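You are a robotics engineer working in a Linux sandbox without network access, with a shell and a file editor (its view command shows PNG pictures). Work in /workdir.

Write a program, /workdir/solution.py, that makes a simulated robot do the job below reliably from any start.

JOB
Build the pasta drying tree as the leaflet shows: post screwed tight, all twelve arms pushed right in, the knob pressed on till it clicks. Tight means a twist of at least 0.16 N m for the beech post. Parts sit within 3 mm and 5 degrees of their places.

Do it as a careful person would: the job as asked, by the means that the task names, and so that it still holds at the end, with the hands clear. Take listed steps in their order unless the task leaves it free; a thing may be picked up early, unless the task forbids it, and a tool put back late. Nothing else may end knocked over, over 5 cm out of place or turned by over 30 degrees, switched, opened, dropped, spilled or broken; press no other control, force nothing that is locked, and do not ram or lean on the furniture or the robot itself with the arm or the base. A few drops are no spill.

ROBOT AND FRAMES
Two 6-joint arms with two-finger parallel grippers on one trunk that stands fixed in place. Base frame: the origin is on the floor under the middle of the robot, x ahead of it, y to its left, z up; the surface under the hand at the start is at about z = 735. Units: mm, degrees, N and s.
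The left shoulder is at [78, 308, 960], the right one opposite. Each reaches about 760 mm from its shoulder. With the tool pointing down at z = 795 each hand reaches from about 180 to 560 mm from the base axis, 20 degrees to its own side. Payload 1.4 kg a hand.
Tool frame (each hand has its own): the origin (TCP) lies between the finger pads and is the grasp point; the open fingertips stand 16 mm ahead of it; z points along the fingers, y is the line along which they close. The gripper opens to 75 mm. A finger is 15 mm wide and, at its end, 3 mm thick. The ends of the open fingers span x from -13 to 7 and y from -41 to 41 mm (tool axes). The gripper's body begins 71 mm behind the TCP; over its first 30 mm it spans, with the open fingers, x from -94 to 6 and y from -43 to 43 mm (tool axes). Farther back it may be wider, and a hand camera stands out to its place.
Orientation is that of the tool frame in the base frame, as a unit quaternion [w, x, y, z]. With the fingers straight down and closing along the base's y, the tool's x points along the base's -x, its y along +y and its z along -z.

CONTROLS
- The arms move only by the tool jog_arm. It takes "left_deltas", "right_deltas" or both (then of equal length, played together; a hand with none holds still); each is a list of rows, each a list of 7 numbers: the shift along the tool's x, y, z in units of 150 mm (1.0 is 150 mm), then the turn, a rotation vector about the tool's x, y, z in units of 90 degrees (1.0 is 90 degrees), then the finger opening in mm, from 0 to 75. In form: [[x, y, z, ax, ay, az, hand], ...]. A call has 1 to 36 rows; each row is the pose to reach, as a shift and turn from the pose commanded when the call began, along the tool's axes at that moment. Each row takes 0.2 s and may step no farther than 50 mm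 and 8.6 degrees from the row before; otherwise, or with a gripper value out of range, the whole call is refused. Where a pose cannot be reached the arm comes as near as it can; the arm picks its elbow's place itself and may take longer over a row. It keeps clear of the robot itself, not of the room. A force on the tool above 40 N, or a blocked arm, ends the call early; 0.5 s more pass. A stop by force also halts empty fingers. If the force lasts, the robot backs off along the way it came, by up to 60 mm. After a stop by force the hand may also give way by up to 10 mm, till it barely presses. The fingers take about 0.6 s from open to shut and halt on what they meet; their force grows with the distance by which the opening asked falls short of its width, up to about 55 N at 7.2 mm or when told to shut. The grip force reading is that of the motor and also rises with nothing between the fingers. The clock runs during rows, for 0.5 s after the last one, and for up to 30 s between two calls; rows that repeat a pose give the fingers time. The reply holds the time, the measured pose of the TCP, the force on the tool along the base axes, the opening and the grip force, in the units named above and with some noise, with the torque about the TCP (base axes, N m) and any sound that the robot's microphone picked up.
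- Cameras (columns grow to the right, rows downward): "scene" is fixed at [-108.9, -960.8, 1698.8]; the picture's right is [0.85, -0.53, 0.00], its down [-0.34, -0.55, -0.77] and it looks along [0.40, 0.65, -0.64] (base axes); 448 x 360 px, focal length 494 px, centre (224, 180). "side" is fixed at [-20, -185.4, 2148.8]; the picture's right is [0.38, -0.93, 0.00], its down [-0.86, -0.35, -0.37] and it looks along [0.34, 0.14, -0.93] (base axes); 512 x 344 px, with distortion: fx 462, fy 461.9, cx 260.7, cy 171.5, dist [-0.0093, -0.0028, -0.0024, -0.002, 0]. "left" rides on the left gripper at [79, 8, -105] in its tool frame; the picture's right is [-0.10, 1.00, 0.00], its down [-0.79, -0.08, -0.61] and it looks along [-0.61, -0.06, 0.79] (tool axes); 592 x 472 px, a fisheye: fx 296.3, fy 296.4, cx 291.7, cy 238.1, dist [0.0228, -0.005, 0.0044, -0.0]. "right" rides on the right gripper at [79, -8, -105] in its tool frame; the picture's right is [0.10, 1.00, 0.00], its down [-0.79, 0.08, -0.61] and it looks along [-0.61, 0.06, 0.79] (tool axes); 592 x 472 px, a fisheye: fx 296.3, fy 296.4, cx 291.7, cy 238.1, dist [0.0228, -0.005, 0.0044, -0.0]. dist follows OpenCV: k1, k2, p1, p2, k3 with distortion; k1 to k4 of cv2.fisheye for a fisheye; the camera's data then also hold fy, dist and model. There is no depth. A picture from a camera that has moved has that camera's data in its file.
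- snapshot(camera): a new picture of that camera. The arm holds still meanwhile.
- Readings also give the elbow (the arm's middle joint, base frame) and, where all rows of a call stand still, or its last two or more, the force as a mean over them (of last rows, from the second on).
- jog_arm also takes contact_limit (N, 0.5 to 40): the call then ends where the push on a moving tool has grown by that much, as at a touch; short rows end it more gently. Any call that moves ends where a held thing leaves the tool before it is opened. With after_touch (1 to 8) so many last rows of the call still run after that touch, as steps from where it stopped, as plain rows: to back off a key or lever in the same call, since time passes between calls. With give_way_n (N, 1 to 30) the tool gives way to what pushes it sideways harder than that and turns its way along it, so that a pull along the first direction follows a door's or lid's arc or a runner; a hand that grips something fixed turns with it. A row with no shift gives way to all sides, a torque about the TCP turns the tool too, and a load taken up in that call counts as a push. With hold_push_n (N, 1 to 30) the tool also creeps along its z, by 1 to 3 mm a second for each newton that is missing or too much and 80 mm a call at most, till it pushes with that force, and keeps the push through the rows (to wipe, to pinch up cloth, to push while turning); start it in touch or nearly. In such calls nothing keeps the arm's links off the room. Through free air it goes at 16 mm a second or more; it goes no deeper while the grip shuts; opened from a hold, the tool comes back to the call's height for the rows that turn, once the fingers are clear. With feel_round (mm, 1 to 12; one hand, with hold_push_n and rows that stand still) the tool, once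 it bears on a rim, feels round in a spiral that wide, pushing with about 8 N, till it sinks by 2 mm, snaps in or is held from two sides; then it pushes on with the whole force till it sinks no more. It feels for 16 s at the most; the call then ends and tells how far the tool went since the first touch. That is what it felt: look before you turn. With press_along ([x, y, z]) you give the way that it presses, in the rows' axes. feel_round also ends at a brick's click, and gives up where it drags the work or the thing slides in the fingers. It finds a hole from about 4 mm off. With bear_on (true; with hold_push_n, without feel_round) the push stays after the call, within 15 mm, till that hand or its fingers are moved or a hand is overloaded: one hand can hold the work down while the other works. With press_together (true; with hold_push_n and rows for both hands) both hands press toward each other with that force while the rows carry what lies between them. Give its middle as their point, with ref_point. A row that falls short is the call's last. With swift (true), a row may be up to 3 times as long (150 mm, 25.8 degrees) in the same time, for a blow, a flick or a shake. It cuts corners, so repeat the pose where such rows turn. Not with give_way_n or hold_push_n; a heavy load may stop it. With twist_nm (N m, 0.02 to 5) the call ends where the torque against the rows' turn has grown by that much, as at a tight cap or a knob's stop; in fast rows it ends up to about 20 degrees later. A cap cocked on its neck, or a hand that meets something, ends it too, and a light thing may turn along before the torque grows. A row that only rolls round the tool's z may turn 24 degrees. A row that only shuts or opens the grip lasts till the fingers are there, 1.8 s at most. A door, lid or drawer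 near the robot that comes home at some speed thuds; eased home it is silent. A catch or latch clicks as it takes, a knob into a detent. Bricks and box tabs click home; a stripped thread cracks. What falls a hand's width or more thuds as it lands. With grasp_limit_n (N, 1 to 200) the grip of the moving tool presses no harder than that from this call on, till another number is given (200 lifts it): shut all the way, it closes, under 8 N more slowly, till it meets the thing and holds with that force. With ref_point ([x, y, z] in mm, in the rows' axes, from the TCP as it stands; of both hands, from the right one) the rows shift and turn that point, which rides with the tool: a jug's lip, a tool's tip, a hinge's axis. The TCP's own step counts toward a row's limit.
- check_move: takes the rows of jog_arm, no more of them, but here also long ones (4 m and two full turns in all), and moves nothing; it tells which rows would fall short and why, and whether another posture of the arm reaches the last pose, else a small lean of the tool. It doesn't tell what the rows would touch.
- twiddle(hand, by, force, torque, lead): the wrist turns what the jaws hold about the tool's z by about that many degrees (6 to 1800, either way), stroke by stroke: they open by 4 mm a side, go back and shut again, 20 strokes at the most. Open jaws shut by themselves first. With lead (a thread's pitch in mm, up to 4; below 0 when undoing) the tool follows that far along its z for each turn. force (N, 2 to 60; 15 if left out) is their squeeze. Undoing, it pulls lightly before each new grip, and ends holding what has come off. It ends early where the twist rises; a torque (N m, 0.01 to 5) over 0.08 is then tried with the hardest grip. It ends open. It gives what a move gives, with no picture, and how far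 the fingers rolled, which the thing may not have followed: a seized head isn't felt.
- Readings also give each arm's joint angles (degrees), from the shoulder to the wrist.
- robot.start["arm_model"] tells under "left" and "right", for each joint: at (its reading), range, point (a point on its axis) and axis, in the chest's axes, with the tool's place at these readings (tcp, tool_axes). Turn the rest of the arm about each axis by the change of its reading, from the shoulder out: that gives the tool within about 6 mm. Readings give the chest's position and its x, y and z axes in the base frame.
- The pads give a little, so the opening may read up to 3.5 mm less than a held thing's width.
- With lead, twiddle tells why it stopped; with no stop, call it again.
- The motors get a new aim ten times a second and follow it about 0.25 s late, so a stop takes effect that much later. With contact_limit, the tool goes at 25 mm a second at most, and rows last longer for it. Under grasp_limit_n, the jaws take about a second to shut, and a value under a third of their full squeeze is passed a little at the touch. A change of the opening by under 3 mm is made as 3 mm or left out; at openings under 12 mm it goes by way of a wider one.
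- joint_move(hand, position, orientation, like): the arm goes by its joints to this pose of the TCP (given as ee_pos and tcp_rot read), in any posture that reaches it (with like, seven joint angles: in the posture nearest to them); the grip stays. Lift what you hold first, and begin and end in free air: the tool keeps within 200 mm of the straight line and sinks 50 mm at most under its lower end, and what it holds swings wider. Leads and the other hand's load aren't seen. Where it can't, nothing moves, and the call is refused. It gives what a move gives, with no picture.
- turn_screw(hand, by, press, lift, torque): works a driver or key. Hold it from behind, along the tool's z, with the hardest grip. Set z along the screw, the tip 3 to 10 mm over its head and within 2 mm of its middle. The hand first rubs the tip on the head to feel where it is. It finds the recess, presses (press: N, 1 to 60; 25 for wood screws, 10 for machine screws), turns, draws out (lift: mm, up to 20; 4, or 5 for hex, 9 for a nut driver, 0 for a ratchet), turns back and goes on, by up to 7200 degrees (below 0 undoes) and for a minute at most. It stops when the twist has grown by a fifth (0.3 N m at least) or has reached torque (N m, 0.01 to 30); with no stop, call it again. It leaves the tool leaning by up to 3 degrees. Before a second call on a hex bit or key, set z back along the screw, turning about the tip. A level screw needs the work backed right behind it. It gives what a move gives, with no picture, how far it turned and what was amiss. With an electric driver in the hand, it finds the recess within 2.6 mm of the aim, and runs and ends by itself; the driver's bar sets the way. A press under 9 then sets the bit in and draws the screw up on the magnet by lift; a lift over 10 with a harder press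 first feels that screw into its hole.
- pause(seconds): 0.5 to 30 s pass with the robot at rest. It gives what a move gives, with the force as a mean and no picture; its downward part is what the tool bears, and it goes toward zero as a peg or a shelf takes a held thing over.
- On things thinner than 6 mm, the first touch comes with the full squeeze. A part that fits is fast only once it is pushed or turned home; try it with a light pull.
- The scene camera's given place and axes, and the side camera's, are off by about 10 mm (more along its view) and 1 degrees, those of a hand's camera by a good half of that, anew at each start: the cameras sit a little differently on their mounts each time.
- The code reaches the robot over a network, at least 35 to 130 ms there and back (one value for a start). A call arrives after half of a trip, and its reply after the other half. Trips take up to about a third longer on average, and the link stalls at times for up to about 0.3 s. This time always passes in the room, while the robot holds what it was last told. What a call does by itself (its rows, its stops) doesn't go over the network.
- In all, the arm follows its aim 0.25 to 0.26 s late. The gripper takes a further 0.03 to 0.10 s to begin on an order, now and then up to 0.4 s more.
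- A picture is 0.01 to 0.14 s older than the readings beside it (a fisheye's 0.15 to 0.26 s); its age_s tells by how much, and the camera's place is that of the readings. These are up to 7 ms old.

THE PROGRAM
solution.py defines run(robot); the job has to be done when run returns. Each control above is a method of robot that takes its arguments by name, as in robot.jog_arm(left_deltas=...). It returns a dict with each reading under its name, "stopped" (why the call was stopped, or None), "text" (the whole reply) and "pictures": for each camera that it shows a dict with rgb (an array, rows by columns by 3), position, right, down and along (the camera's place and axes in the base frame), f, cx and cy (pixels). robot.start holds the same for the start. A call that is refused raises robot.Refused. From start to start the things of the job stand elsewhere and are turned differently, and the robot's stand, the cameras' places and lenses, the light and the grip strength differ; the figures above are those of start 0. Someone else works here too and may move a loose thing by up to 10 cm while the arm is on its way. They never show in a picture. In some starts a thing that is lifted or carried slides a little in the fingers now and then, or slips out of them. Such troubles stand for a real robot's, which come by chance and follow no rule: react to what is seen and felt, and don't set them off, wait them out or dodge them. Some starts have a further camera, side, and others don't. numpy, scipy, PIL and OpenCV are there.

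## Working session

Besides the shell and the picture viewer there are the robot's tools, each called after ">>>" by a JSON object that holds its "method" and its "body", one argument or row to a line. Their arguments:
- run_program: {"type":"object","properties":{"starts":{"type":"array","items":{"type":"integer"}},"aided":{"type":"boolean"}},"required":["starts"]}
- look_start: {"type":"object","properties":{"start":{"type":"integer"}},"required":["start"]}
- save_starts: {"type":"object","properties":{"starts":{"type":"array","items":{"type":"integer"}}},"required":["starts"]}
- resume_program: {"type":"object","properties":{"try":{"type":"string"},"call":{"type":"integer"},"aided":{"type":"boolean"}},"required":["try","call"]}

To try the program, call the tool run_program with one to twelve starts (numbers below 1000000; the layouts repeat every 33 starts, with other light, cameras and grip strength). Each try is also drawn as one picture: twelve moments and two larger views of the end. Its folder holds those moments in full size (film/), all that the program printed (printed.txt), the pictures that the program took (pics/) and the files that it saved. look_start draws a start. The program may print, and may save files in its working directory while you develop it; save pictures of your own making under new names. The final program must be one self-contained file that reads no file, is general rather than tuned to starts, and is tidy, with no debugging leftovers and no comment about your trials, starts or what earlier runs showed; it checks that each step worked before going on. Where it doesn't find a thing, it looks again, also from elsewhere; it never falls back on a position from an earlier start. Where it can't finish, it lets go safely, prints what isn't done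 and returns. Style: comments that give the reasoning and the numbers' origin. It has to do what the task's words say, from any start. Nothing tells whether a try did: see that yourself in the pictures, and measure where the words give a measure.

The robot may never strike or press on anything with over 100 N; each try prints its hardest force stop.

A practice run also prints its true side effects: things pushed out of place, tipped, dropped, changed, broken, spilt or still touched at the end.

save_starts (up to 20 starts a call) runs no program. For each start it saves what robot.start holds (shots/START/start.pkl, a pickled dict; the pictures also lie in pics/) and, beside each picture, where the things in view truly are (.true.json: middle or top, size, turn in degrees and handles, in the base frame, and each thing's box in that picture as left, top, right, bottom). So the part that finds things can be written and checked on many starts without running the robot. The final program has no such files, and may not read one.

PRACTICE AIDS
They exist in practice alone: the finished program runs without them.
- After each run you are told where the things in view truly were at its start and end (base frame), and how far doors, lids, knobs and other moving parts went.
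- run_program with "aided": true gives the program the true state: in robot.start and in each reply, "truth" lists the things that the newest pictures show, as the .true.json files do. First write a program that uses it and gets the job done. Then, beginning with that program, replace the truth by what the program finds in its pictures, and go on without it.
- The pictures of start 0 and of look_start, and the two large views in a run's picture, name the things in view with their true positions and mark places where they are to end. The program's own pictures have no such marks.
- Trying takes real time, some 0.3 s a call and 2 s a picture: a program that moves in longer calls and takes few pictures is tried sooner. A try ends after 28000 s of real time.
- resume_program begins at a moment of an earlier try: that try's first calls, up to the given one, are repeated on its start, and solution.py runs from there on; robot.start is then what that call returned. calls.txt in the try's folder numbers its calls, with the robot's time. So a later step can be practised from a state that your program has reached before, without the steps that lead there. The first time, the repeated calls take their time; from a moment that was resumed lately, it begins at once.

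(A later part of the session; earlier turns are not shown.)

```bash
cd /workdir && cat src/p3_motion.py
```

```text
# ---------------------------------------------------------------- moving

# The hand without its fingers, as balls (x, y, z, radius) in the tool frame.
BODY_BALLS = np.array([[x, y, -92, 22] for x in (-15, -44, -73) for y in (-23, 23)]
                      + [[-88, y, z, 8] for y in (-37, 0, 37) for z in (-77, -94)]
                      + [[-44, 0, -128, 44], [-44, 0, -166, 48], [79, 0, -105, 20], [52, 0, -118, 14],
                         [22, 0, -130, 16]])
LINK_RADII = np.array([39, 48, 48, 40, 40])     # round the wrist's motor, the link behind it and the forearm
SIGHT_BALLS = np.array([[55, 0, -50, 3], [35, 0, 0, 3]])  # the camera's view of what lies before the fingers
# Where check_move finds the robot itself: the slab that carries the arms, and round each upper arm.
SLAB_MIDDLE, SLAB_HALF, UPPER_ARM_R = 832 * Z, np.array([178.0, 443, 35]), 58.0
CLUTTER_H = 13.0                                # the post's holder, the only low thing not tracked
LEAFLET_H = 290.0
TRAVEL, BRISK, STEADY, GENTLE = 70.0, 40.0, 20.0, 6.0   # mm a row of 0.2 s; a degree counts as 5 mm
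GIVE = np.array([0.17, 0.15, 0.33, 3.0, 3.6, 5.7])      # degrees per N m, from each joint's lag under load


def pointing(azimuth_, pitch, roll=0.0):
    """Tool axes for fingers that point down, raised by pitch towards this azimuth."""
    return spin(2, azimuth_) @ spin(1, -np.asarray(pitch)) @ TOOL_DOWN @ spin(2, roll)


def backed(T, by):
    return T @ frame(p=-np.multiply.outer(by, Z))


def combinations(*values):
    return [v.ravel() for v in np.meshgrid(*values, indexing="ij")]


def cell_of(points):
    index = np.rint((points[..., :2] - GRID[0, 0, :2]) / CELL).astype(int)
    return tuple(np.moveaxis(np.clip(index, 0, np.array(GRID.shape[:2]) - 1), -1, 0))


def distance_to(cells):
    return CELL * cv2.distanceTransform(np.uint8(~cells), cv2.DIST_L2, 5)


def paced(path, pace):
    """Rows along a dense joint path, each of at most pace, easing in and out."""
    tools = chain(1, path)[0]
    steps = np.maximum(norm(np.diff(place(tools), axis=0)), 5 * np.maximum(
        norm(rotvec(tools[1:, :3, :3] @ np.swapaxes(tools[:-1, :3, :3], 1, 2))),
        1.2 * abs(np.diff(path, axis=0)).max(1)))
    run = np.r_[0, np.cumsum(steps + 1e-6)]
    count = int(np.ceil(run[-1] / pace + (1.4 if pace > GENTLE else 0)))
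    sizes = np.minimum(np.minimum(np.arange(1, count + 1) * 0.55, np.arange(count, 0, -1) * 0.45), 1)
    at = run[-1] * (np.cumsum(sizes) / sizes.sum() if pace > GENTLE else np.arange(1, count + 1) / count)
    return np.column_stack([np.interp(at, run, joint) for joint in path.T])


def through(stations, count=16):
    return np.vstack([np.linspace(a, b, count) for a, b in zip(stations, stations[1:])])


def pushing(arm, path, force):
    """The joint path told so far beyond itself that the tool, held to it, exerts this force."""
    tool, points, axes = chain(arm.side, path)
    return path + GIVE * dot(axes, np.cross(place(tool)[..., None, :] - points,
                                            np.asarray(force)[..., None, :])) / 1000


class Rig(Tracker):
    """The robot's two arms among the things: moves in true space, and pictures."""

    def __init__(self, robot):
        super().__init__()
        self.robot = robot
        self.clutter = self.leaflet = np.full(GRID.shape[:2], 1e3)     # distances seen from above
        self.variety = 0.0                      # grows after mishaps, so that plans do not repeat
        self.shyness = 0.0                      # mm more room, after a hand or wrist has met something
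        self.stopped, self.heard, self.leant = None, "", False
        self.note(robot.start)
        for arm in self.arms:
            arm.told = arm.read

    def other(self, arm):
        return self.arms[arm is self.arms[0]]

    def held(self, arm):
        return [t for t in self.things if t.holder is arm]

    def note(self, reply):
        for arm in self.arms:
            if arm.name + "_ee_pos" in reply:
                w, x, y, z = reply[arm.name + "_tcp_rot"]
                arm.heed(frame(Rotation.from_quat([x, y, z, w]).as_matrix(), reply[arm.name + "_ee_pos"]))
                arm.width = reply[arm.name + "_gripper_width"]
                arm.force, arm.torque = (np.array(reply[arm.name + k]) for k in ("_force", "_wrist_torque"))
        return reply

    # ---- room

    def hand_balls(self, arm, width=None, load=True):
        """Balls in the tool frame that cover the hand and what it holds."""
        hand = [finger_balls(max(arm.grip, arm.width) if width is None else width), BODY_BALLS]
        for thing in self.held(arm) if load else []:
            for _, a, b, r in thing.solids_at(thing.pose):
                run = np.linspace(a, b, 2 + int(norm(b - a) / 15))
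                inset = np.clip(np.minimum(norm(run - a), norm(run - b)), 0.7 * r, r) if norm(b - a) else r
                hand.append(np.c_[run, inset * np.ones(len(run))])
        return np.vstack(hand)

    @staticmethod
    def true_balls(arm, q, hand, rough=False):
        """Centres and radii of the hand's balls and of some along the forearm, for each joint pose."""
        tool, points, axes = chain(arm.side, q + (arm.error[OFFSET] if rough else arm.bend(q.mean(0))))
        links = [points[:, 4] + 58 * arm.side * axes[:, 4]]
        links += [points[:, 3] + t * (points[:, k] - points[:, 3]) for k, t in ((4, 0.5), (2, 0), (2, 0.25), (2, 0.5))]
        centres = np.concatenate([carry(tool, hand[:, :3]), np.stack(links, 1)], 1)
        return carry(arm.base(), centres), np.r_[hand[:, 3], LINK_RADII]

    @staticmethod
    def own_room(arm, q, hand):
        """The hand's distance to the robot itself, by the readings, as the robot judges it.

        The wrist also stays 100 mm ahead of the first axis, where a pose has only one posture.
        """
        tool, points, _ = chain(arm.side, q)
        hand = np.vstack([hand, SIGHT_BALLS])
        centres = carry(tool, hand[:, :3])
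        outside = abs(centres - SLAB_MIDDLE) - SLAB_HALF
        slab = norm(np.maximum(outside, 0)) + np.minimum(outside.max(-1), 0)
        way, off = unit(points[:, 2:3] - points[:, 1:2]), centres - points[:, 1:2]
        link = norm(off - np.clip(dot(off, way), -90, UPPER_ARM)[..., None] * way) - UPPER_ARM_R
        ahead = dot(points[:, 4] - points[:, 0], heading(-arm.side * q[:, 0]))
        return np.minimum((np.minimum(slab, link) - hand[:, 3]).min(1), ahead - 100)

    def clearance(self, arm, q, without=(), width=None, load=True, partner=None, rough=False):
        """For each joint pose, the least distance to the table, the things and the robot.

        The other arm counts at the joint poses given as partner, else where it is.
        """
        hand, other = self.hand_balls(arm, width, load), self.other(arm)
        centres, radii = self.true_balls(arm, q, hand, rough)
        height, cells = centres[..., 2] - TABLE, cell_of(centres)
        room = np.minimum.reduce([height, np.maximum(self.clutter[cells], height - CLUTTER_H),
                                  np.maximum(self.leaflet[cells], height - LEAFLET_H)])
        low, high = centres.min((0, 1)) - 110, centres.max((0, 1)) + 110
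        # Behind the fingers, an error of 2 degrees makes 4 mm.
        doubt = (4 + self.shyness) * np.r_[hand[:, 2] < -70, LINK_RADII > 0]
        for _, a, b, r in self.solids(list(without) + self.held(arm), frames=True):
            if (np.maximum(a, b) + r < low).any() or (np.minimum(a, b) - r > high).any():
                continue
            length, off = norm(b - a), centres - a
            if length:
                run = off @ unit(b - a)
                side = np.sqrt(np.maximum(np.einsum("...i,...i", off, off) - run ** 2, 0)) - r
                end = abs(run - length / 2) - length / 2
                distance = np.where(np.minimum(side, end) > 0, np.hypot(side, end), np.maximum(side, end))
            else:
                distance = norm(off) - r
            room = np.minimum(room, distance - doubt)
        for theirs in [other.told] if partner is None else partner:
            middles, sizes = self.true_balls(other, theirs[None], self.hand_balls(other, load=False))
            # The robot keeps a wide berth between one arm's links and anything of the other.
            links = [np.arange(len(r)) >= len(r) - len(LINK_RADII) for r in (radii, sizes)]
            apart = cdist(centres.reshape(-1, 3), middles[0]).reshape(room.shape + (-1,)) - sizes
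            room = np.minimum(room, (apart - np.where(np.logical_or.outer(*links), 42, 10)).min(-1))
        return np.minimum((room - radii).min(1), self.own_room(arm, q, hand))

    def ease(self, arm, tools, without, width, backs=(0,)):
        """How comfortably an empty hand takes these poses, also backed off; -inf where it cannot."""
        q = np.array([arm.rough_reading_for(backed(tools, by)) for by in backs])
        slack = leeway(q).min(0)
        score, good = np.full(slack.shape, -np.inf), slack > 4
        if good.any():
            room = np.min([self.clearance(arm, at[good], without, width, False, (), True) for at in q], 0)
            score[good] = np.where(room > -1, np.minimum(slack[good], 20) + 4 * np.minimum(room, 6), -np.inf)
        return score + self.variety * self.random.normal(size=score.shape)

    def route(self, arm, goal, berth):
        """A clear joint path: straight if it can be, else by the nearest of many random stations."""
        start = arm.told
        ends = self.clearance(arm, np.array([start, goal]))
        spread = np.array([18, 16, 18, 25, 20, 25])
        ways = [[start, goal]]
        for size in np.linspace(0.3, 2, 300):
            t = np.sort(self.random.beta(0.7, 0.7, (1 + len(ways) % 3, 1)), 0)
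            lean = spread * self.random.normal(size=(len(t), 6)) - [4, 12, 8, 0, 0, 0]
            stations = start + t * (goal - start) + size * (0.15 + 3.4 * t * (1 - t)) * lean
            stations = np.clip(stations, LOWEST + [4, 4, 22, 4, 15, 4], HIGHEST - [4, 4, 4, 4, 15, 4])
            ways.append([start, *stations, goal])
        best = (-np.inf, None)
        for stations in ways:
            path = through(stations, 40 // (len(stations) - 1))
            # The berth is for cut corners and lag; near the ends only what they have is asked.
            run = np.r_[0, np.cumsum(norm(np.diff(path, axis=0)))]
            wanted = np.minimum(berth, np.minimum(ends[0] + run / 2, ends[1] + (run[-1] - run) / 2) - 2)
            spare = (self.clearance(arm, path) - wanted).min()
            if spare >= 0:
                return path
            best = max(best, (spare, path), key=lambda found: found[0])
        dbg("route short by", best[0], ends)  #D
        if best[0] < 8 - berth:
            raise Mishap(f"no clear way for the {arm.name} arm")
        return best[1]

    def arc(self, arm, begin, centre, angle, shift=(0, 0, 0)):
        """The joint path of the true tool from a pose round an upright axis."""
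        return np.array([arm.reading_for(shifted(swung(begin, centre, t * angle * Z), t * np.asarray(shift)))
                         for t in np.linspace(0, 1, 2 + int(abs(angle) / 5))])

    def line(self, arm, goal, start=None, relative=False):
        """The joint path of a straight move of the true tool.

        With relative, the way from the measured pose is added to the told one, so that whatever
        friction and load hold the arm back by stays allowed for.
        """
        first = arm.q if relative else arm.told if start is None else start
        begin = arm.tool(first)
        twist = gap(begin, goal)
        count = 2 + int(max(norm(twist[:3]) / 25, norm(twist[3:]) / 10))
        path = np.array([arm.reading_for(nudged(begin, t * twist)) for t in np.linspace(0, 1, count)])
        return path + (arm.told - arm.q if relative else 0)

    def within_reach(self, arm, path, width=None):
        """A joint path, cut short where it nears a joint's stop or the robot itself."""
        path = through(path, 4)
        room = np.minimum(leeway(path) - 1, self.own_room(arm, path, self.hand_balls(arm, width)))
        return path[:np.argmax(np.r_[room, -np.inf] < min(0, room[0] - 2))]

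    # ---- calls

    def play(self, moves, **options):
        """Runs rows of joint readings with their openings, {arm: [(q, grip), ...]}; False if cut short."""
        moves = {arm: rows for arm, rows in moves.items() if rows}
        for arm, rows in moves.items():
            if leeway(np.array([q for q, _ in rows])).min() < -20:     # a hard push is told up to so far beyond
                raise Mishap(f"the {arm.name} arm does not reach")
        length, done = max(map(len, moves.values()), default=0), 0
        moves = {arm: rows + rows[-1:] * (length - len(rows)) for arm, rows in moves.items()}
        while done < length:
            deltas, count, swift = {}, min(36, length - done), False
            for arm, rows in moves.items():
                tools = chain(arm.side, [arm.told] + [q for q, _ in rows[done:done + count]])[0]
                local = inv(tools[0]) @ tools[1:]
                turns, steps = rotvec(local[:, :3, :3]), inv(tools[:-1]) @ tools[1:]
                count = min(count, 1 + np.argmax(np.r_[norm(turns)[:-1] > 150, True]))
                swift |= norm(place(steps)).max() > 49 or norm(rotvec(steps[:, :3, :3])).max() > 8.4
                deltas[arm] = np.c_[place(local) / 150, turns / 90, [g for _, g in rows[done:done + len(local)]]]
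            reply = self.note(self.robot.jog_arm(
                **{arm.name + "_deltas": rows[:count].tolist() for arm, rows in deltas.items()},
                **options, **({"swift": True} if swift else {})))
            done += count
            self.stopped, self.leant = reply["stopped"], any("leant on" in key for key in reply)
            self.heard += str(reply.get("heard") or "")
            cut = self.stopped or any("out of reach" in key or "as far as" in key for key in reply)
            for arm, rows in moves.items():
                arm.told, arm.grip = rows[done - 1]
            for arm in self.arms if cut else []:    # both are then commanded to where they were
                arm.told, arm.trust = arm.read, 0
            dbg_play(self, moves, reply, count, options)  #D
            for arm in self.arms:
                if self.held(arm) and arm.width < 0.6 * self.held(arm)[0].width:
                    raise Mishap(f"the {self.held(arm)[0].name} slipped out of the {arm.name} hand")
            if cut:
                return False
        return True

    def catch_up(self, arms):
        """After a stop the commanded pose is only roughly known; readings in free air tell it anew."""
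        for arm in arms:
            if not arm.load:
                arm.trust += 1
                arm.told = arm.told + (arm.read - arm.told) / arm.trust

    @staticmethod
    def rows(arm, path, pace, grip=None):
        return [(q, arm.grip if grip is None else grip) for q in paced(path, pace)]

    def still(self, arm, count=1, grip=None):
        return [(arm.told, arm.grip if grip is None else grip)] * count

    def travel(self, goals, grip=None, berth=20):
        """Takes arms to joint readings by clear ways, empty hands with this opening.

        Where the robot finds a way too near itself, the arms go one at a time and wider.
        """
        moves = {arm: self.rows(arm, self.route(arm, q, berth), TRAVEL, None if self.held(arm) else grip)
                 for arm, q in goals.items()}
        if self.play({arm: rows + rows[-1:] for arm, rows in moves.items()}):
            return self.catch_up(goals)
        if self.stopped or berth > 40:
            raise Mishap("an arm was stopped on its way")
        for arm, q in goals.items():
            self.travel({arm: q}, grip, berth + 20)

    def glide(self, goals, pace=STEADY, relative=False):
        """Straight moves to true tool poses."""
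        moves = {arm: self.rows(arm, self.line(arm, T, relative=relative), pace) for arm, T in goals.items()}
        return self.play({arm: rows + rows[-1:] for arm, rows in moves.items()})

    def settle(self, goals, within=0.7):
        """Small moves till the measured poses are the wanted ones, whatever friction holds back."""
        for _ in range(3):
            off = {arm: gap(arm.tool(), T) for arm, T in goals.items()}
            late = {arm: T for arm, T in goals.items()      # friction reads up to 10 N; more is a touch
                    if norm(off[arm] * [1, 1, 1, 1.5, 1.5, 1.5]) > within and norm(arm.force) < 10}
            if not late or not self.glide(late, GENTLE, relative=True):
                break

    def squeeze(self, openings, **options):
        """Opens or shuts the fingers; such a row lasts till they are there."""
        self.play({arm: self.still(arm, 2, grip) for arm, grip in openings.items()}, **options)

    def picture(self, arm):
        view = View(arm, self.robot.snapshot(camera=arm.name)["pictures"][arm.name])
        self.drift(arm, view.q)
        return view

    def look(self, arm, *things):
        """A picture, and how well each of these things fits it. Only the first may have moved far."""
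        view = self.picture(arm)
        return view, [self.see(view, thing, doubt=thing is things[0]) for thing in things]

    def viewpoint(self, arm, target, back, unlike=(), partner=None):
        """Joint readings that point the hand at a target from a free side, across these azimuths."""
        turn, pitch, roll = combinations(np.arange(-180, 180, 15), (25, 40, 55, 70), (0, -40, 40, -80, 80))
        tools = backed(frame(pointing(turn, pitch, roll), target), back)
        q = arm.rough_reading_for(tools)
        cost = (norm(q - arm.told) / 12 + abs(roll) / 8 + abs(pitch - 50) / 3 + 2 * np.maximum(0, 15 - leeway(q))
                + sum(weight * np.cos((turn - angle) * RAD) ** 6 for angle, weight in unlike))
        good = np.flatnonzero(leeway(q) > 5)
        room = self.clearance(arm, q[good], width=75, partner=partner) if len(good) else np.zeros(1)
        if room.max() < 12:
            raise Mishap(f"no place for the {arm.name} camera")
        best = good[np.argmin(cost[good] + np.where(room > 12, np.maximum(0, 35 - room), np.inf))]
        dbg("viewpoint", turn[best], pitch[best], roll[best], cost[best], unlike)  #D
        return arm.reading_for(tools[best])
```

```bash
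cd /workdir && cat src/p4_job.py && cat src/p1_base.py
```

```text
# ---------------------------------------------------------------- handling

# Joint readings from which the two cameras see the whole table from some 40 cm up. The wrist
# turns both ways between them, so that its errors can be told from the other joints'.
SURVEY = np.array([[-5, -5, 92, 86, 90, 0], [5, 12, 78, 72, 95, 75],
                   [30, 5, 85, 70, 90, 0], [-5, 10, 80, 78, 85, -80]], float)
REST = np.array([-35.0, 0, 90, 85, 90, 0])      # out to the side, clear of the tree and the other arm
HOVER = 60.0                                    # how far short of a grasp the hand stops to look
SPARE = 18.0                                    # how much wider than a thing the fingers open
AROUND = np.arange(0, 360, 15)
IN_THE_PADS = np.array([1, 0, 1, 0, 1, 0])      # a held thing can slide along them, and turn between them


def knob_grasps(turns, pitches, back=4):
    """By the ball; at pitch 0 from straight above a standing knob."""
    turn, pitch = combinations(turns, pitches)
    return backed(frame(pointing(turn, pitch), BALL_Z * Z), back)


def rod_grasps(turns, heights, leans, backs=(4,), flips=(0,)):
    """From the side of the post or a dowel, leaning towards its origin; at turn 0 along its x."""
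    turn, height, lean, back, flip = combinations(turns, heights, leans, backs, flips)
    return backed(frame(pointing(turn, 90 - lean, flip), height[:, None] * Z), back)


def flat(shift, turn):
    """The spread of a thing that rests at a known height."""
    return np.array([shift, shift, 0.4, 0.1, 0.1, turn])


class Handler(Rig):
    """Picks things up and puts them down."""

    passing = None                              # a thing that is only being taken elsewhere
    tree = None                                 # foot and post once they are joined, and all that is added

    def scene(self, *first):
        """The things worth fitting to a picture, these ones first."""
        return list(first) + [t for t in self.things
                              if t.solids and t.pose is not None and not t.holder and t not in first]

    def check(self, arm, thing, complaint):
        """Looks at a thing and its surroundings; it has to be where it is thought to be."""
        view, fits = self.look(arm, *self.scene(thing))
        if (fits[0] or 0) < 0.5 or self.lies_reversed(thing, [view]):
            raise Mishap(f"the {thing.name} {complaint}")

    def lies_reversed(self, thing, views):
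        """Whether a lying knob fits better end for end; its pose is then turned round.

        The outline is much the same both ways, so the dark hole in its collar counts too.
        """
        if thing.name != "knob" or thing.pose[2, 2] > 0.7:
            return False
        before, scores = (self.P.copy(), thing.pose), []
        for pose in (thing.pose, swung(thing.pose, carry(thing.pose, (BALL_Z + BALL_R) / 2 * Z), 180 * Z)):
            self.put(thing, pose, [4, 4, 1, 2, 2, 10])
            fits = [(view, self.match(view, thing)) for view in views]
            scores.append(np.mean([fit.share + knob_hole(view, nudged(pose, fit.twist))
                                   for view, fit in fits if fit] or [0]))
        dbg("knob ends", np.array(scores))  #D
        if scores[1] > scores[0]:
            return True
        self.P, thing.pose = before
        return False

    def free_table(self, without):
        """For each cell, the distance to anything on the table but these things."""
        return np.minimum(self.clutter, distance_to(covered(self.solids(without, frames=True), 0)))

    def crowd(self, thing):
        """The loose things of its kind that lie within a finger's room of a thing."""
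        line = carry(thing.pose, np.outer(np.linspace(0, DOWEL_L, 8), Z))
        return [t for t in self.scene() if t.name == thing.name and t is not thing and not t.fast
                and to_segment(line, *t.solids_at(t.pose)[0][1:3]).min() < RACK_PITCH - 7]

    def opening(self, thing):
        return min(75, thing.width + (SPARE / 3 if self.crowd(thing) else SPARE))

    def picking(self, arm, thing, tools):
        """How well a hand gets at a thing. At a pinch, its slim fingers wedge a crowd apart."""
        score = self.ease(arm, tools, [thing], self.opening(thing), (0, HOVER))
        if score.max() == -np.inf and self.crowd(thing):
            score = self.ease(arm, tools, [thing] + self.crowd(thing), self.opening(thing), (0, HOVER)) - 60
        return score

    def rest(self, *arms):
        self.travel({arm: REST for arm in arms if norm(arm.told - REST) > 4})

    def take(self, picks):
        """Grips things, {arm: (thing, grasp in its frame)}, after a last look at each from close by."""
        self.rest(*(arm for arm in self.arms if arm not in picks and not self.held(arm)))
        goals = {arm: arm.reading_for(backed(thing.pose @ grasp, HOVER)) for arm, (thing, grasp) in picks.items()}
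        self.travel(goals, min(self.opening(thing) for thing, _ in picks.values()))
        moves = {}
        for arm, (thing, grasp) in picks.items():
            self.loosen(thing, thing.freedom * [1, 1, 1, 0.5, 0.5, 0.5])
            # A dowel in its hole is seen end on against the post, so the tree is the better guide.
            self.check(arm, self.tree if self.tree and thing.fast else thing, "is not where it was")
            halfway = self.line(arm, backed(thing.pose @ grasp, HOVER / 2))
            rows = self.rows(arm, np.vstack([halfway, self.line(arm, thing.pose @ grasp, halfway[-1])]), STEADY)
            moves[arm] = rows + rows[-1:]
        self.shyness = 0.0
        if not self.play(moves) or self.leant:
            self.shyness = 12.0
            raise Mishap("a hand met something on its way to a grasp")
        self.settle({arm: thing.pose @ grasp for arm, (thing, grasp) in picks.items()}, 2.5)
        # A finger that bears on the table would rub as it shuts.
        self.glide({arm: shifted(arm.tool(), 1.5 * Z) for arm in picks if arm.force[2] > 10}, GENTLE)
        self.squeeze({arm: 0 for arm in picks}, grasp_limit_n=200)
        missed = [arm for arm, (thing, _) in picks.items() if abs(arm.width + 1 - thing.width) > 3]
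        for arm, (thing, grasp) in picks.items():
            if arm not in missed:
                # The flat pads bring what they close on into their middle plane, the tool's y = 0.
                pose, height = inv(arm.tool()) @ thing.pose, grasp[2, 3]
                axis = unit(pose[:3, 2] * [1, 0, 1])
                pose = along(axis, carry(pose, height * Z) * [1, 0, 1] - height * axis, pose[:3, 0])
                self.put(thing, arm.tool() @ pose, 0.3 * np.ones(6), arm)
                self.loosen(thing, IN_THE_PADS, arm.tool())
                arm.load = thing.weight
        if missed:
            raise Mishap(f"the {missed[0].name} hand missed the {picks[missed[0]][0].name}")

    def lift(self, arms, by=45):
        """Lifts what the hands hold straight up, and sees how it sits in the fingers."""
        paths = {arm: self.line(arm, shifted(arm.tool(), by * Z), relative=True) for arm in arms}
        self.play({arm: self.rows(arm, self.within_reach(arm, path), STEADY) for arm, path in paths.items()})
        for arm in arms:
            self.see_held(self.picture(arm), *self.held(arm))

    def see_held(self, view, thing, slides=(0, 3, 10)):
        """Fits a held thing. It may have slid by about these mm, but the farther, the better it has to fit."""
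        before, best = self.P.copy(), (0.6, None)
        for rung, slide in enumerate(slides):
            self.loosen(thing, slide * IN_THE_PADS, thing.holder.tool())
            fit = self.match(view, thing)
            self.P = before.copy()
            if fit and not fit.surprising and fit.share - 0.08 * rung >= best[0]:
                best = fit.share - 0.08 * rung, fit
            if best[0] > 0.85:
                break
        if best[1]:
            self.learn(best[1])
        return bool(best[1])

    def let_go(self, arm, spread, pose=None):
        """From now on the held thing stands by itself; the fingers have yet to open."""
        thing, = self.held(arm)
        self.put(thing, thing.world() if pose is None else pose, spread)
        arm.load = 0.0

    def withdraw(self, *arms):
        """Opens the fingers and backs them off."""
        moves = {}
        for arm in arms:
            opening = min(75, arm.width + SPARE) if arm.grip == 0 else arm.grip
            path = self.within_reach(arm, self.line(arm, backed(arm.tool(), HOVER), arm.read), opening)
            moves[arm] = [(arm.read, arm.grip)] + [(arm.read, opening)] * 3 + self.rows(arm, path, BRISK, opening)
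            moves[arm] += moves[arm][-1:]
        if self.play(moves):
            self.catch_up(arms)

    def plan(self, thing, grasps, targets, costs):
        """The arm, grasp and target with which a thing is best moved; None if there are none."""
        best, opening = (-np.inf, None), thing.width + SPARE
        for arm in self.arms:
            if self.held(arm):
                continue
            picking = self.picking(arm, thing, thing.pose @ grasps)
            picking -= 0.4 * thing.weight * abs(grasps[:, 2, 3] - thing.solids[0].b[2] / 2)
            order = [i for i in np.argsort(-picking)[:150] if picking[i] > -np.inf]
            tools = targets @ grasps[order][:, None]
            hope = picking[order][:, None] - costs + np.minimum(leeway(arm.rough_reading_for(tools)), 20)
            for i, j in [np.unravel_index(np.argsort(-hope, None)[:700], hope.shape)] if order else []:
                score = picking[order][i] - costs[j] + self.ease(arm, tools[i, j], [thing], opening, (0, HOVER))
                k = score.argmax()
                if score[k] > best[0]:
                    best = score[k], (arm, grasps[order[i[k]]], targets[j[k]])
        dbg("plan", thing.name, best[0], best[1] and (best[1][0].name, place(best[1][2]), (thing.pose @ best[1][1])[:3, 2], (best[1][2] @ best[1][1])[:3, 2]))  #D
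        return best[1]

    def put_down(self, arm, target):
        thing, = self.held(arm)
        self.travel({arm: arm.reading_for(shifted(target @ inv(thing.pose), 35 * Z))})
        self.glide({arm: shifted(target @ inv(thing.pose), -0.5 * Z)}, 10, relative=True)
        self.let_go(arm, [4, 4, 1, 1, 1, 4], target)
        self.withdraw(arm)

    def move(self, thing, arm, grasp, target):
        """Picks a thing up and puts it down on the table again."""
        self.passing = thing
        self.take({arm: (thing, grasp)})
        self.lift([arm])
        self.put_down(arm, target)
        self.passing = None
        self.check(arm, thing, "did not stay as it was put down")

    def places(self, thing, lying):
        """Poses on free table, lying (with x down) or standing, and what their nearness to things costs."""
        length, radius = thing.solids[-1].b[2] * lying, thing.width / 2
        x, y, turn = combinations(np.arange(240, 580, 30), np.arange(-480, 490, 30), np.arange(0, 360, 30))
        middles = np.c_[x, y, 0 * x + TABLE + lying * (radius - 0.5)]
        under = middles + np.linspace(-0.5, 0.5, 9)[:, None, None] * length * heading(turn)
        free = self.free_table([thing])[cell_of(under)].min(0) - radius
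        poses = frame(spin(2, turn) @ along(X if lying else Z, x=-Z)[:3, :3], under[0])
        cost = np.maximum(0, 45 - free) + norm(middles - place(thing.world())) / 30
        return poses[free > 15], cost[free > 15]

    def lay_down(self, thing, grasps, next_grasps, takers):
        """Lays a round thing in the open, where one of these arms finds one of the next grasps easy."""
        targets, cost = self.places(thing, True)
        order = np.argsort(cost)[:1200]
        targets, cost = targets[order], cost[order]
        cost -= np.max([self.ease(arm, targets @ grasp, [thing], thing.width + SPARE, (0, HOVER))
                        for arm in takers for grasp in next_grasps], 0)
        order = np.argsort(cost)[np.unique(np.geomspace(1, np.isfinite(cost).sum() + 1, 170).astype(int) - 1)]
        roll = inv(along(thing.pose[:3, 2], place(thing.pose), -Z)) @ thing.pose
        plan = self.plan(thing, grasps, targets[order] @ roll, cost[order])
        if plan is None:
            raise Mishap(f"no way to move the {thing.name}")
        self.move(thing, *plan)

    def put_away(self, arm):
        """Puts what a hand holds on the table, standing or lying as it now is."""
        thing, = self.held(arm)
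        now = thing.world()
        lying = now[2, 2] < 0.7
        targets, cost = self.places(thing, lying)
        order = np.argsort(cost)[:600]
        targets = targets[order] @ (inv(along(now[:3, 2], place(now), -Z)) @ now if lying else frame())
        for above in (0, 4, 8, 16):             # the fingers may reach below a thin thing
            score = self.ease(arm, shifted(targets, above * Z) @ inv(thing.pose), [thing], thing.width + SPARE)
            if score.max() > -np.inf:
                return self.put_down(arm, shifted(targets[np.argmax(score - cost[order])], above * Z))
        raise Mishap(f"no place to put the {thing.name} down")
"""Builds the pasta drying tree: post onto the foot, twelve arms level by level, then the knob.

The arms' readings are off by several degrees, so everything is measured with the hand cameras.
One Kalman filter holds the errors of both arms and the poses of the parts; each picture updates
it through the outlines of the parts' known shapes. Moves are planned in true space and turned
into the readings that get there. Units: mm, degrees, N.
"""
from collections import namedtuple

import cv2
import numpy as np
from scipy.spatial.distance import cdist
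from scipy.spatial.transform import Rotation

# Sizes of the kit, as the hand cameras measure them.
TABLE = 735.0                                   # height of the table top (task text)
FOOT_R, FOOT_RIM, FOOT_H = 75.0, 20.0, 24.0     # its top rises a little from the rim inwards
STUD_R, STUD_H = 4.0, 11.0
POST_R, POST_H, SPIGOT_R, SPIGOT_H = 22.0, 240.0, 5.0, 10.0
HOLE_Z = 100.0 + 24.0 * np.arange(6)            # six levels of two opposite holes ...
HOLE_TURN = 30.0                                # ... each turned this much from the one below
HOLE_DEPTH = 18.0
THREAD_PITCH = 3.0
DOWEL_R, DOWEL_L = 6.0, 150.0
RACK_PITCH, RACK_H = 38.0, 22.0                 # the arms lie half sunk in their racks
BALL_R, BALL_Z, COLLAR_R, COLLAR_H = 16.0, 29.0, 15.0, 12.0
BEVEL = 1.5                                     # all rims are chamfered

X, Y, Z = np.eye(3)
RAD = np.pi / 180


class Mishap(Exception):
    """A step did not work; the message says how."""


# ---------------------------------------------------------------- geometry

def norm(v):
    return np.linalg.norm(v, axis=-1)


def unit(v):
    v = np.asarray(v, float)
    return v / (norm(v)[..., None] + 1e-12)


def dot(a, b):
    return (a * b).sum(-1)


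def wrap(angle, period=360.0):
    return (angle + period / 2) % period - period / 2


def ramp(value, zero, one):
    return np.clip((value - zero) / (one - zero), 0, 1)


def heading(angle):
    """Level unit vector(s) at this azimuth."""
    a = np.asarray(angle) * RAD
    return np.stack([np.cos(a), np.sin(a), 0 * a], -1)


def azimuth(v):
    return np.arctan2(v[..., 1], v[..., 0]) / RAD


def between(a, b):
    return np.arccos(np.clip(dot(unit(a), unit(b)), -1, 1)) / RAD


def spin(axis, angle):
    """Rotation matrices about coordinate axis 0, 1 or 2."""
    a = np.asarray(angle, float) * RAD
    i, j = (axis + 1) % 3, (axis + 2) % 3
    R = np.zeros(a.shape + (3, 3))
    R[..., axis, axis] = 1
    R[..., i, i] = R[..., j, j] = np.cos(a)
    R[..., j, i], R[..., i, j] = np.sin(a), -np.sin(a)
    return R


def rot(vector):
    return cv2.Rodrigues(np.asarray(vector, float) * RAD)[0]


def rotvec(R):
    return Rotation.from_matrix(R).as_rotvec() / RAD


def frame(R=np.eye(3), p=(0, 0, 0)):
    R, p = np.asarray(R, float), np.asarray(p, float)
    T = np.zeros(np.broadcast_shapes(R.shape[:-2], p.shape[:-1]) + (4, 4))
    T[..., :3, :3], T[..., :3, 3], T[..., 3, 3] = R, p, 1
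    return T


def along(z, p=(0, 0, 0), x=Z):
    """Frame at p with this z axis, its x axis as near to x as can be."""
    z = unit(z)
    y = np.cross(z, x)
    y = unit(y if norm(y) > 1e-3 else np.cross(z, np.roll(x, 1)))
    return frame(np.column_stack([np.cross(y, z), y, z]), p)


def place(T):
    return T[..., :3, 3]


def inv(T):
    return np.linalg.inv(T)


def carry(T, points):
    return np.asarray(points) @ np.swapaxes(T[..., :3, :3], -1, -2) + (
        place(T) if T.ndim == 2 else place(T)[..., None, :])


def shifted(T, by):
    return frame(T[..., :3, :3], place(T) + by)


def nudged(T, twist):
    """T shifted by twist[:3] and turned about its own origin by twist[3:]."""
    return frame(rot(twist[3:6]) @ T[:3, :3], place(T) + twist[:3])


def swung(T, centre, vector):
    """T turned about a point."""
    return frame(rot(vector), centre) @ shifted(T, -np.asarray(centre))


def gap(A, B):
    """The twist that nudges A to B."""
    return np.r_[place(B) - place(A), rotvec(B[:3, :3] @ A[:3, :3].T)]


def to_segment(points, a, b):
    t = np.clip((points - a) @ (b - a) / (dot(b - a, b - a) + 1e-9), 0, 1)
    return norm(points - a - t[..., None] * (b - a))


# ---------------------------------------------------------------- arm model

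# Link sizes and joint ranges from robot.start["arm_model"]; the two arms are mirror images.
SHOULDER = np.array([60.0, 300.0, 960.0])       # on the first (upright) axis, level with the second
SHOULDER_OUT, UPPER_ARM, WRIST_LINK = 20.0, 264.0, 74.0
FOREARM = np.array([245.0, 0.0, 60.0])
WRIST = np.array([-44.0, 0.0, -166.3])          # where the last two axes cross, in the tool frame
LOWEST = np.array([-148.0, -88, 2, -88, 2, -118])
HIGHEST = np.array([173.0, 118, 175, 88, 178, 118])
TOOL_DOWN = np.diag([-1.0, 1, -1])


def chain(side, q):
    """Tool pose, a point on each joint axis and the axes; side is +1 (left) or -1 (right)."""
    q = np.asarray(q, float)
    yaw = spin(2, -side * q[..., 0])
    upper, fore, link = (yaw @ spin(1, a) for a in
                         (q[..., 1], q[..., 1] + q[..., 2] - 90, q[..., 1:4].sum(-1) - 180))
    hand = link @ spin(0, side * (q[..., 4] - 90))
    R = hand @ spin(2, side * q[..., 5]) @ TOOL_DOWN
    base = SHOULDER * [1, side, 1] + 0 * yaw[..., 0]
    shoulder = base + SHOULDER_OUT * yaw[..., 0]
    elbow = shoulder + UPPER_ARM * upper[..., 2]
    knuckle = elbow + fore @ FOREARM
    wrist = knuckle - WRIST_LINK * link[..., 2]
    points = np.stack([base, shoulder, elbow, knuckle, wrist, wrist], -2)
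    axes = np.stack([-side * yaw[..., 2]] + 3 * [yaw[..., 1]]
                    + [side * link[..., 0], side * hand[..., 2]], -2)
    return frame(R, wrist - R @ WRIST), points, axes


def joints_for(side, T):
    """Inverse of chain. Out of reach, the elbow angle comes out far beyond its range."""
    wrist = place(T) + T[..., :3, :3] @ WRIST - SHOULDER * [1, side, 1]
    yaw = azimuth(wrist)
    M = spin(2, -yaw) @ T[..., :3, :3] @ TOOL_DOWN
    pitch = np.arctan2(M[..., 0, 2], M[..., 2, 2])
    out = norm(wrist[..., :2]) - SHOULDER_OUT + WRIST_LINK * np.sin(pitch)
    up = wrist[..., 2] + WRIST_LINK * np.cos(pitch)
    fore = norm(FOREARM)
    cosine = (out ** 2 + up ** 2 - UPPER_ARM ** 2 - fore ** 2) / (2 * UPPER_ARM * fore)
    bend = np.arccos(np.clip(cosine, -1, 1))
    lean = np.arctan2(out, up) - np.arctan2(fore * np.sin(bend), UPPER_ARM + fore * np.cos(bend))
    j2, j3 = lean / RAD, (bend + np.arctan2(FOREARM[2], FOREARM[0])) / RAD
    return np.stack([-side * yaw, j2, np.where(cosine > 1, -90, j3), wrap(pitch / RAD + 180 - j2 - j3),
                     90 - side * np.arcsin(np.clip(M[..., 1, 2], -1, 1)) / RAD,
                     side * np.arctan2(M[..., 1, 0], M[..., 1, 1]) / RAD], -1)


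def leeway(q):
    """Degrees left to the nearest joint stop. The elbow is straight at 14, so it counts from 20."""
    return np.minimum(np.minimum(q - LOWEST, HIGHEST - q).min(-1), q[..., 2] - 20)


def weight_torques(tool, points, axes, load=0.0):
    """Gravity's torque (N m) at the joints, from rough link masses and a load in kg."""
    masses = [(1.3, points[1:3].mean(0), 2), (1.0, points[2:4].mean(0), 3),
              (0.45, 0.3 * points[3] + 0.7 * points[4], 4), (0.4, points[5], 5),
              (0.7, carry(tool, [-35, 0, -85]), 6), (load, place(tool), 5)]
    return sum(dot(axes, np.cross(at - points, -9.81e-3 * kg * Z)) * (np.arange(6) < carried_by)
               for kg, at, carried_by in masses)
```

```bash
cd /workdir && ls runs/028_start115 runs/028_start115/pics runs/026_start115 | head -40; cat runs/026_start115/printed.txt | head -30; sed -n 300,345p runs/026_start115/calls.txt | cut -c1-260
```

```text
runs/026_start115:
calls.txt
film
film.png
pics
printed.txt
solution.py

runs/028_start115:
calls.txt
film
film.png
pics
printed.txt
solution.py
start.json

runs/028_start115/pics:
366_left.json
366_left.png
367_right.json
367_right.png
368_scene.json
368_scene.png
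Trouble: the knob is not where it was.
Trouble: the arm sits badly in the left hand.
Trouble: an arm was stopped on its way.
Trouble: the dowel slipped out of the left hand.
Trouble: the dowel is not where it was.
Trouble: the dowel is not where it was.
Trouble: the dowel is not where it was.
Not done: 2 arms are not in; the arms were not looked over; the knob is not on.
300 505.4 s jog_arm
301 507.0 s jog_arm
302 507.1 s snapshot
303 507.2 s snapshot
304 510.2 s jog_arm
305 510.3 s snapshot
306 510.4 s snapshot
307 512.4 s jog_arm
308 512.4 s snapshot
309 512.6 s snapshot
310 513.9 s jog_arm
311 515.0 s jog_arm
312 516.0 s jog_arm
313 517.0 s jog_arm
314 518.0 s jog_arm
315 519.0 s jog_arm
316 520.8 s jog_arm
317 522.4 s jog_arm
318 524.0 s jog_arm
319 525.0 s jog_arm
320 531.2 s jog_arm
321 532.6 s jog_arm
322 534.2 s jog_arm
323 535.8 s jog_arm
324 537.0 s jog_arm
325 542.6 s jog_arm
326 544.2 s jog_arm
327 545.4 s jog_arm
328 551.7 s jog_arm
329 553.3 s jog_arm
330 554.5 s jog_arm
331 560.5 s jog_arm
332 562.7 s jog_arm
333 566.0 s jog_arm
334 566.8 s jog_arm
335 566.8 s snapshot
336 568.5 s jog_arm
337 570.7 s jog_arm
338 572.5 s jog_arm
339 574.1 s jog_arm
340 574.2 s snapshot
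341 574.4 s snapshot
342 576.8 s jog_arm
343 576.9 s snapshot
344 577.0 s snapshot
345 579.7 s jog_arm
```

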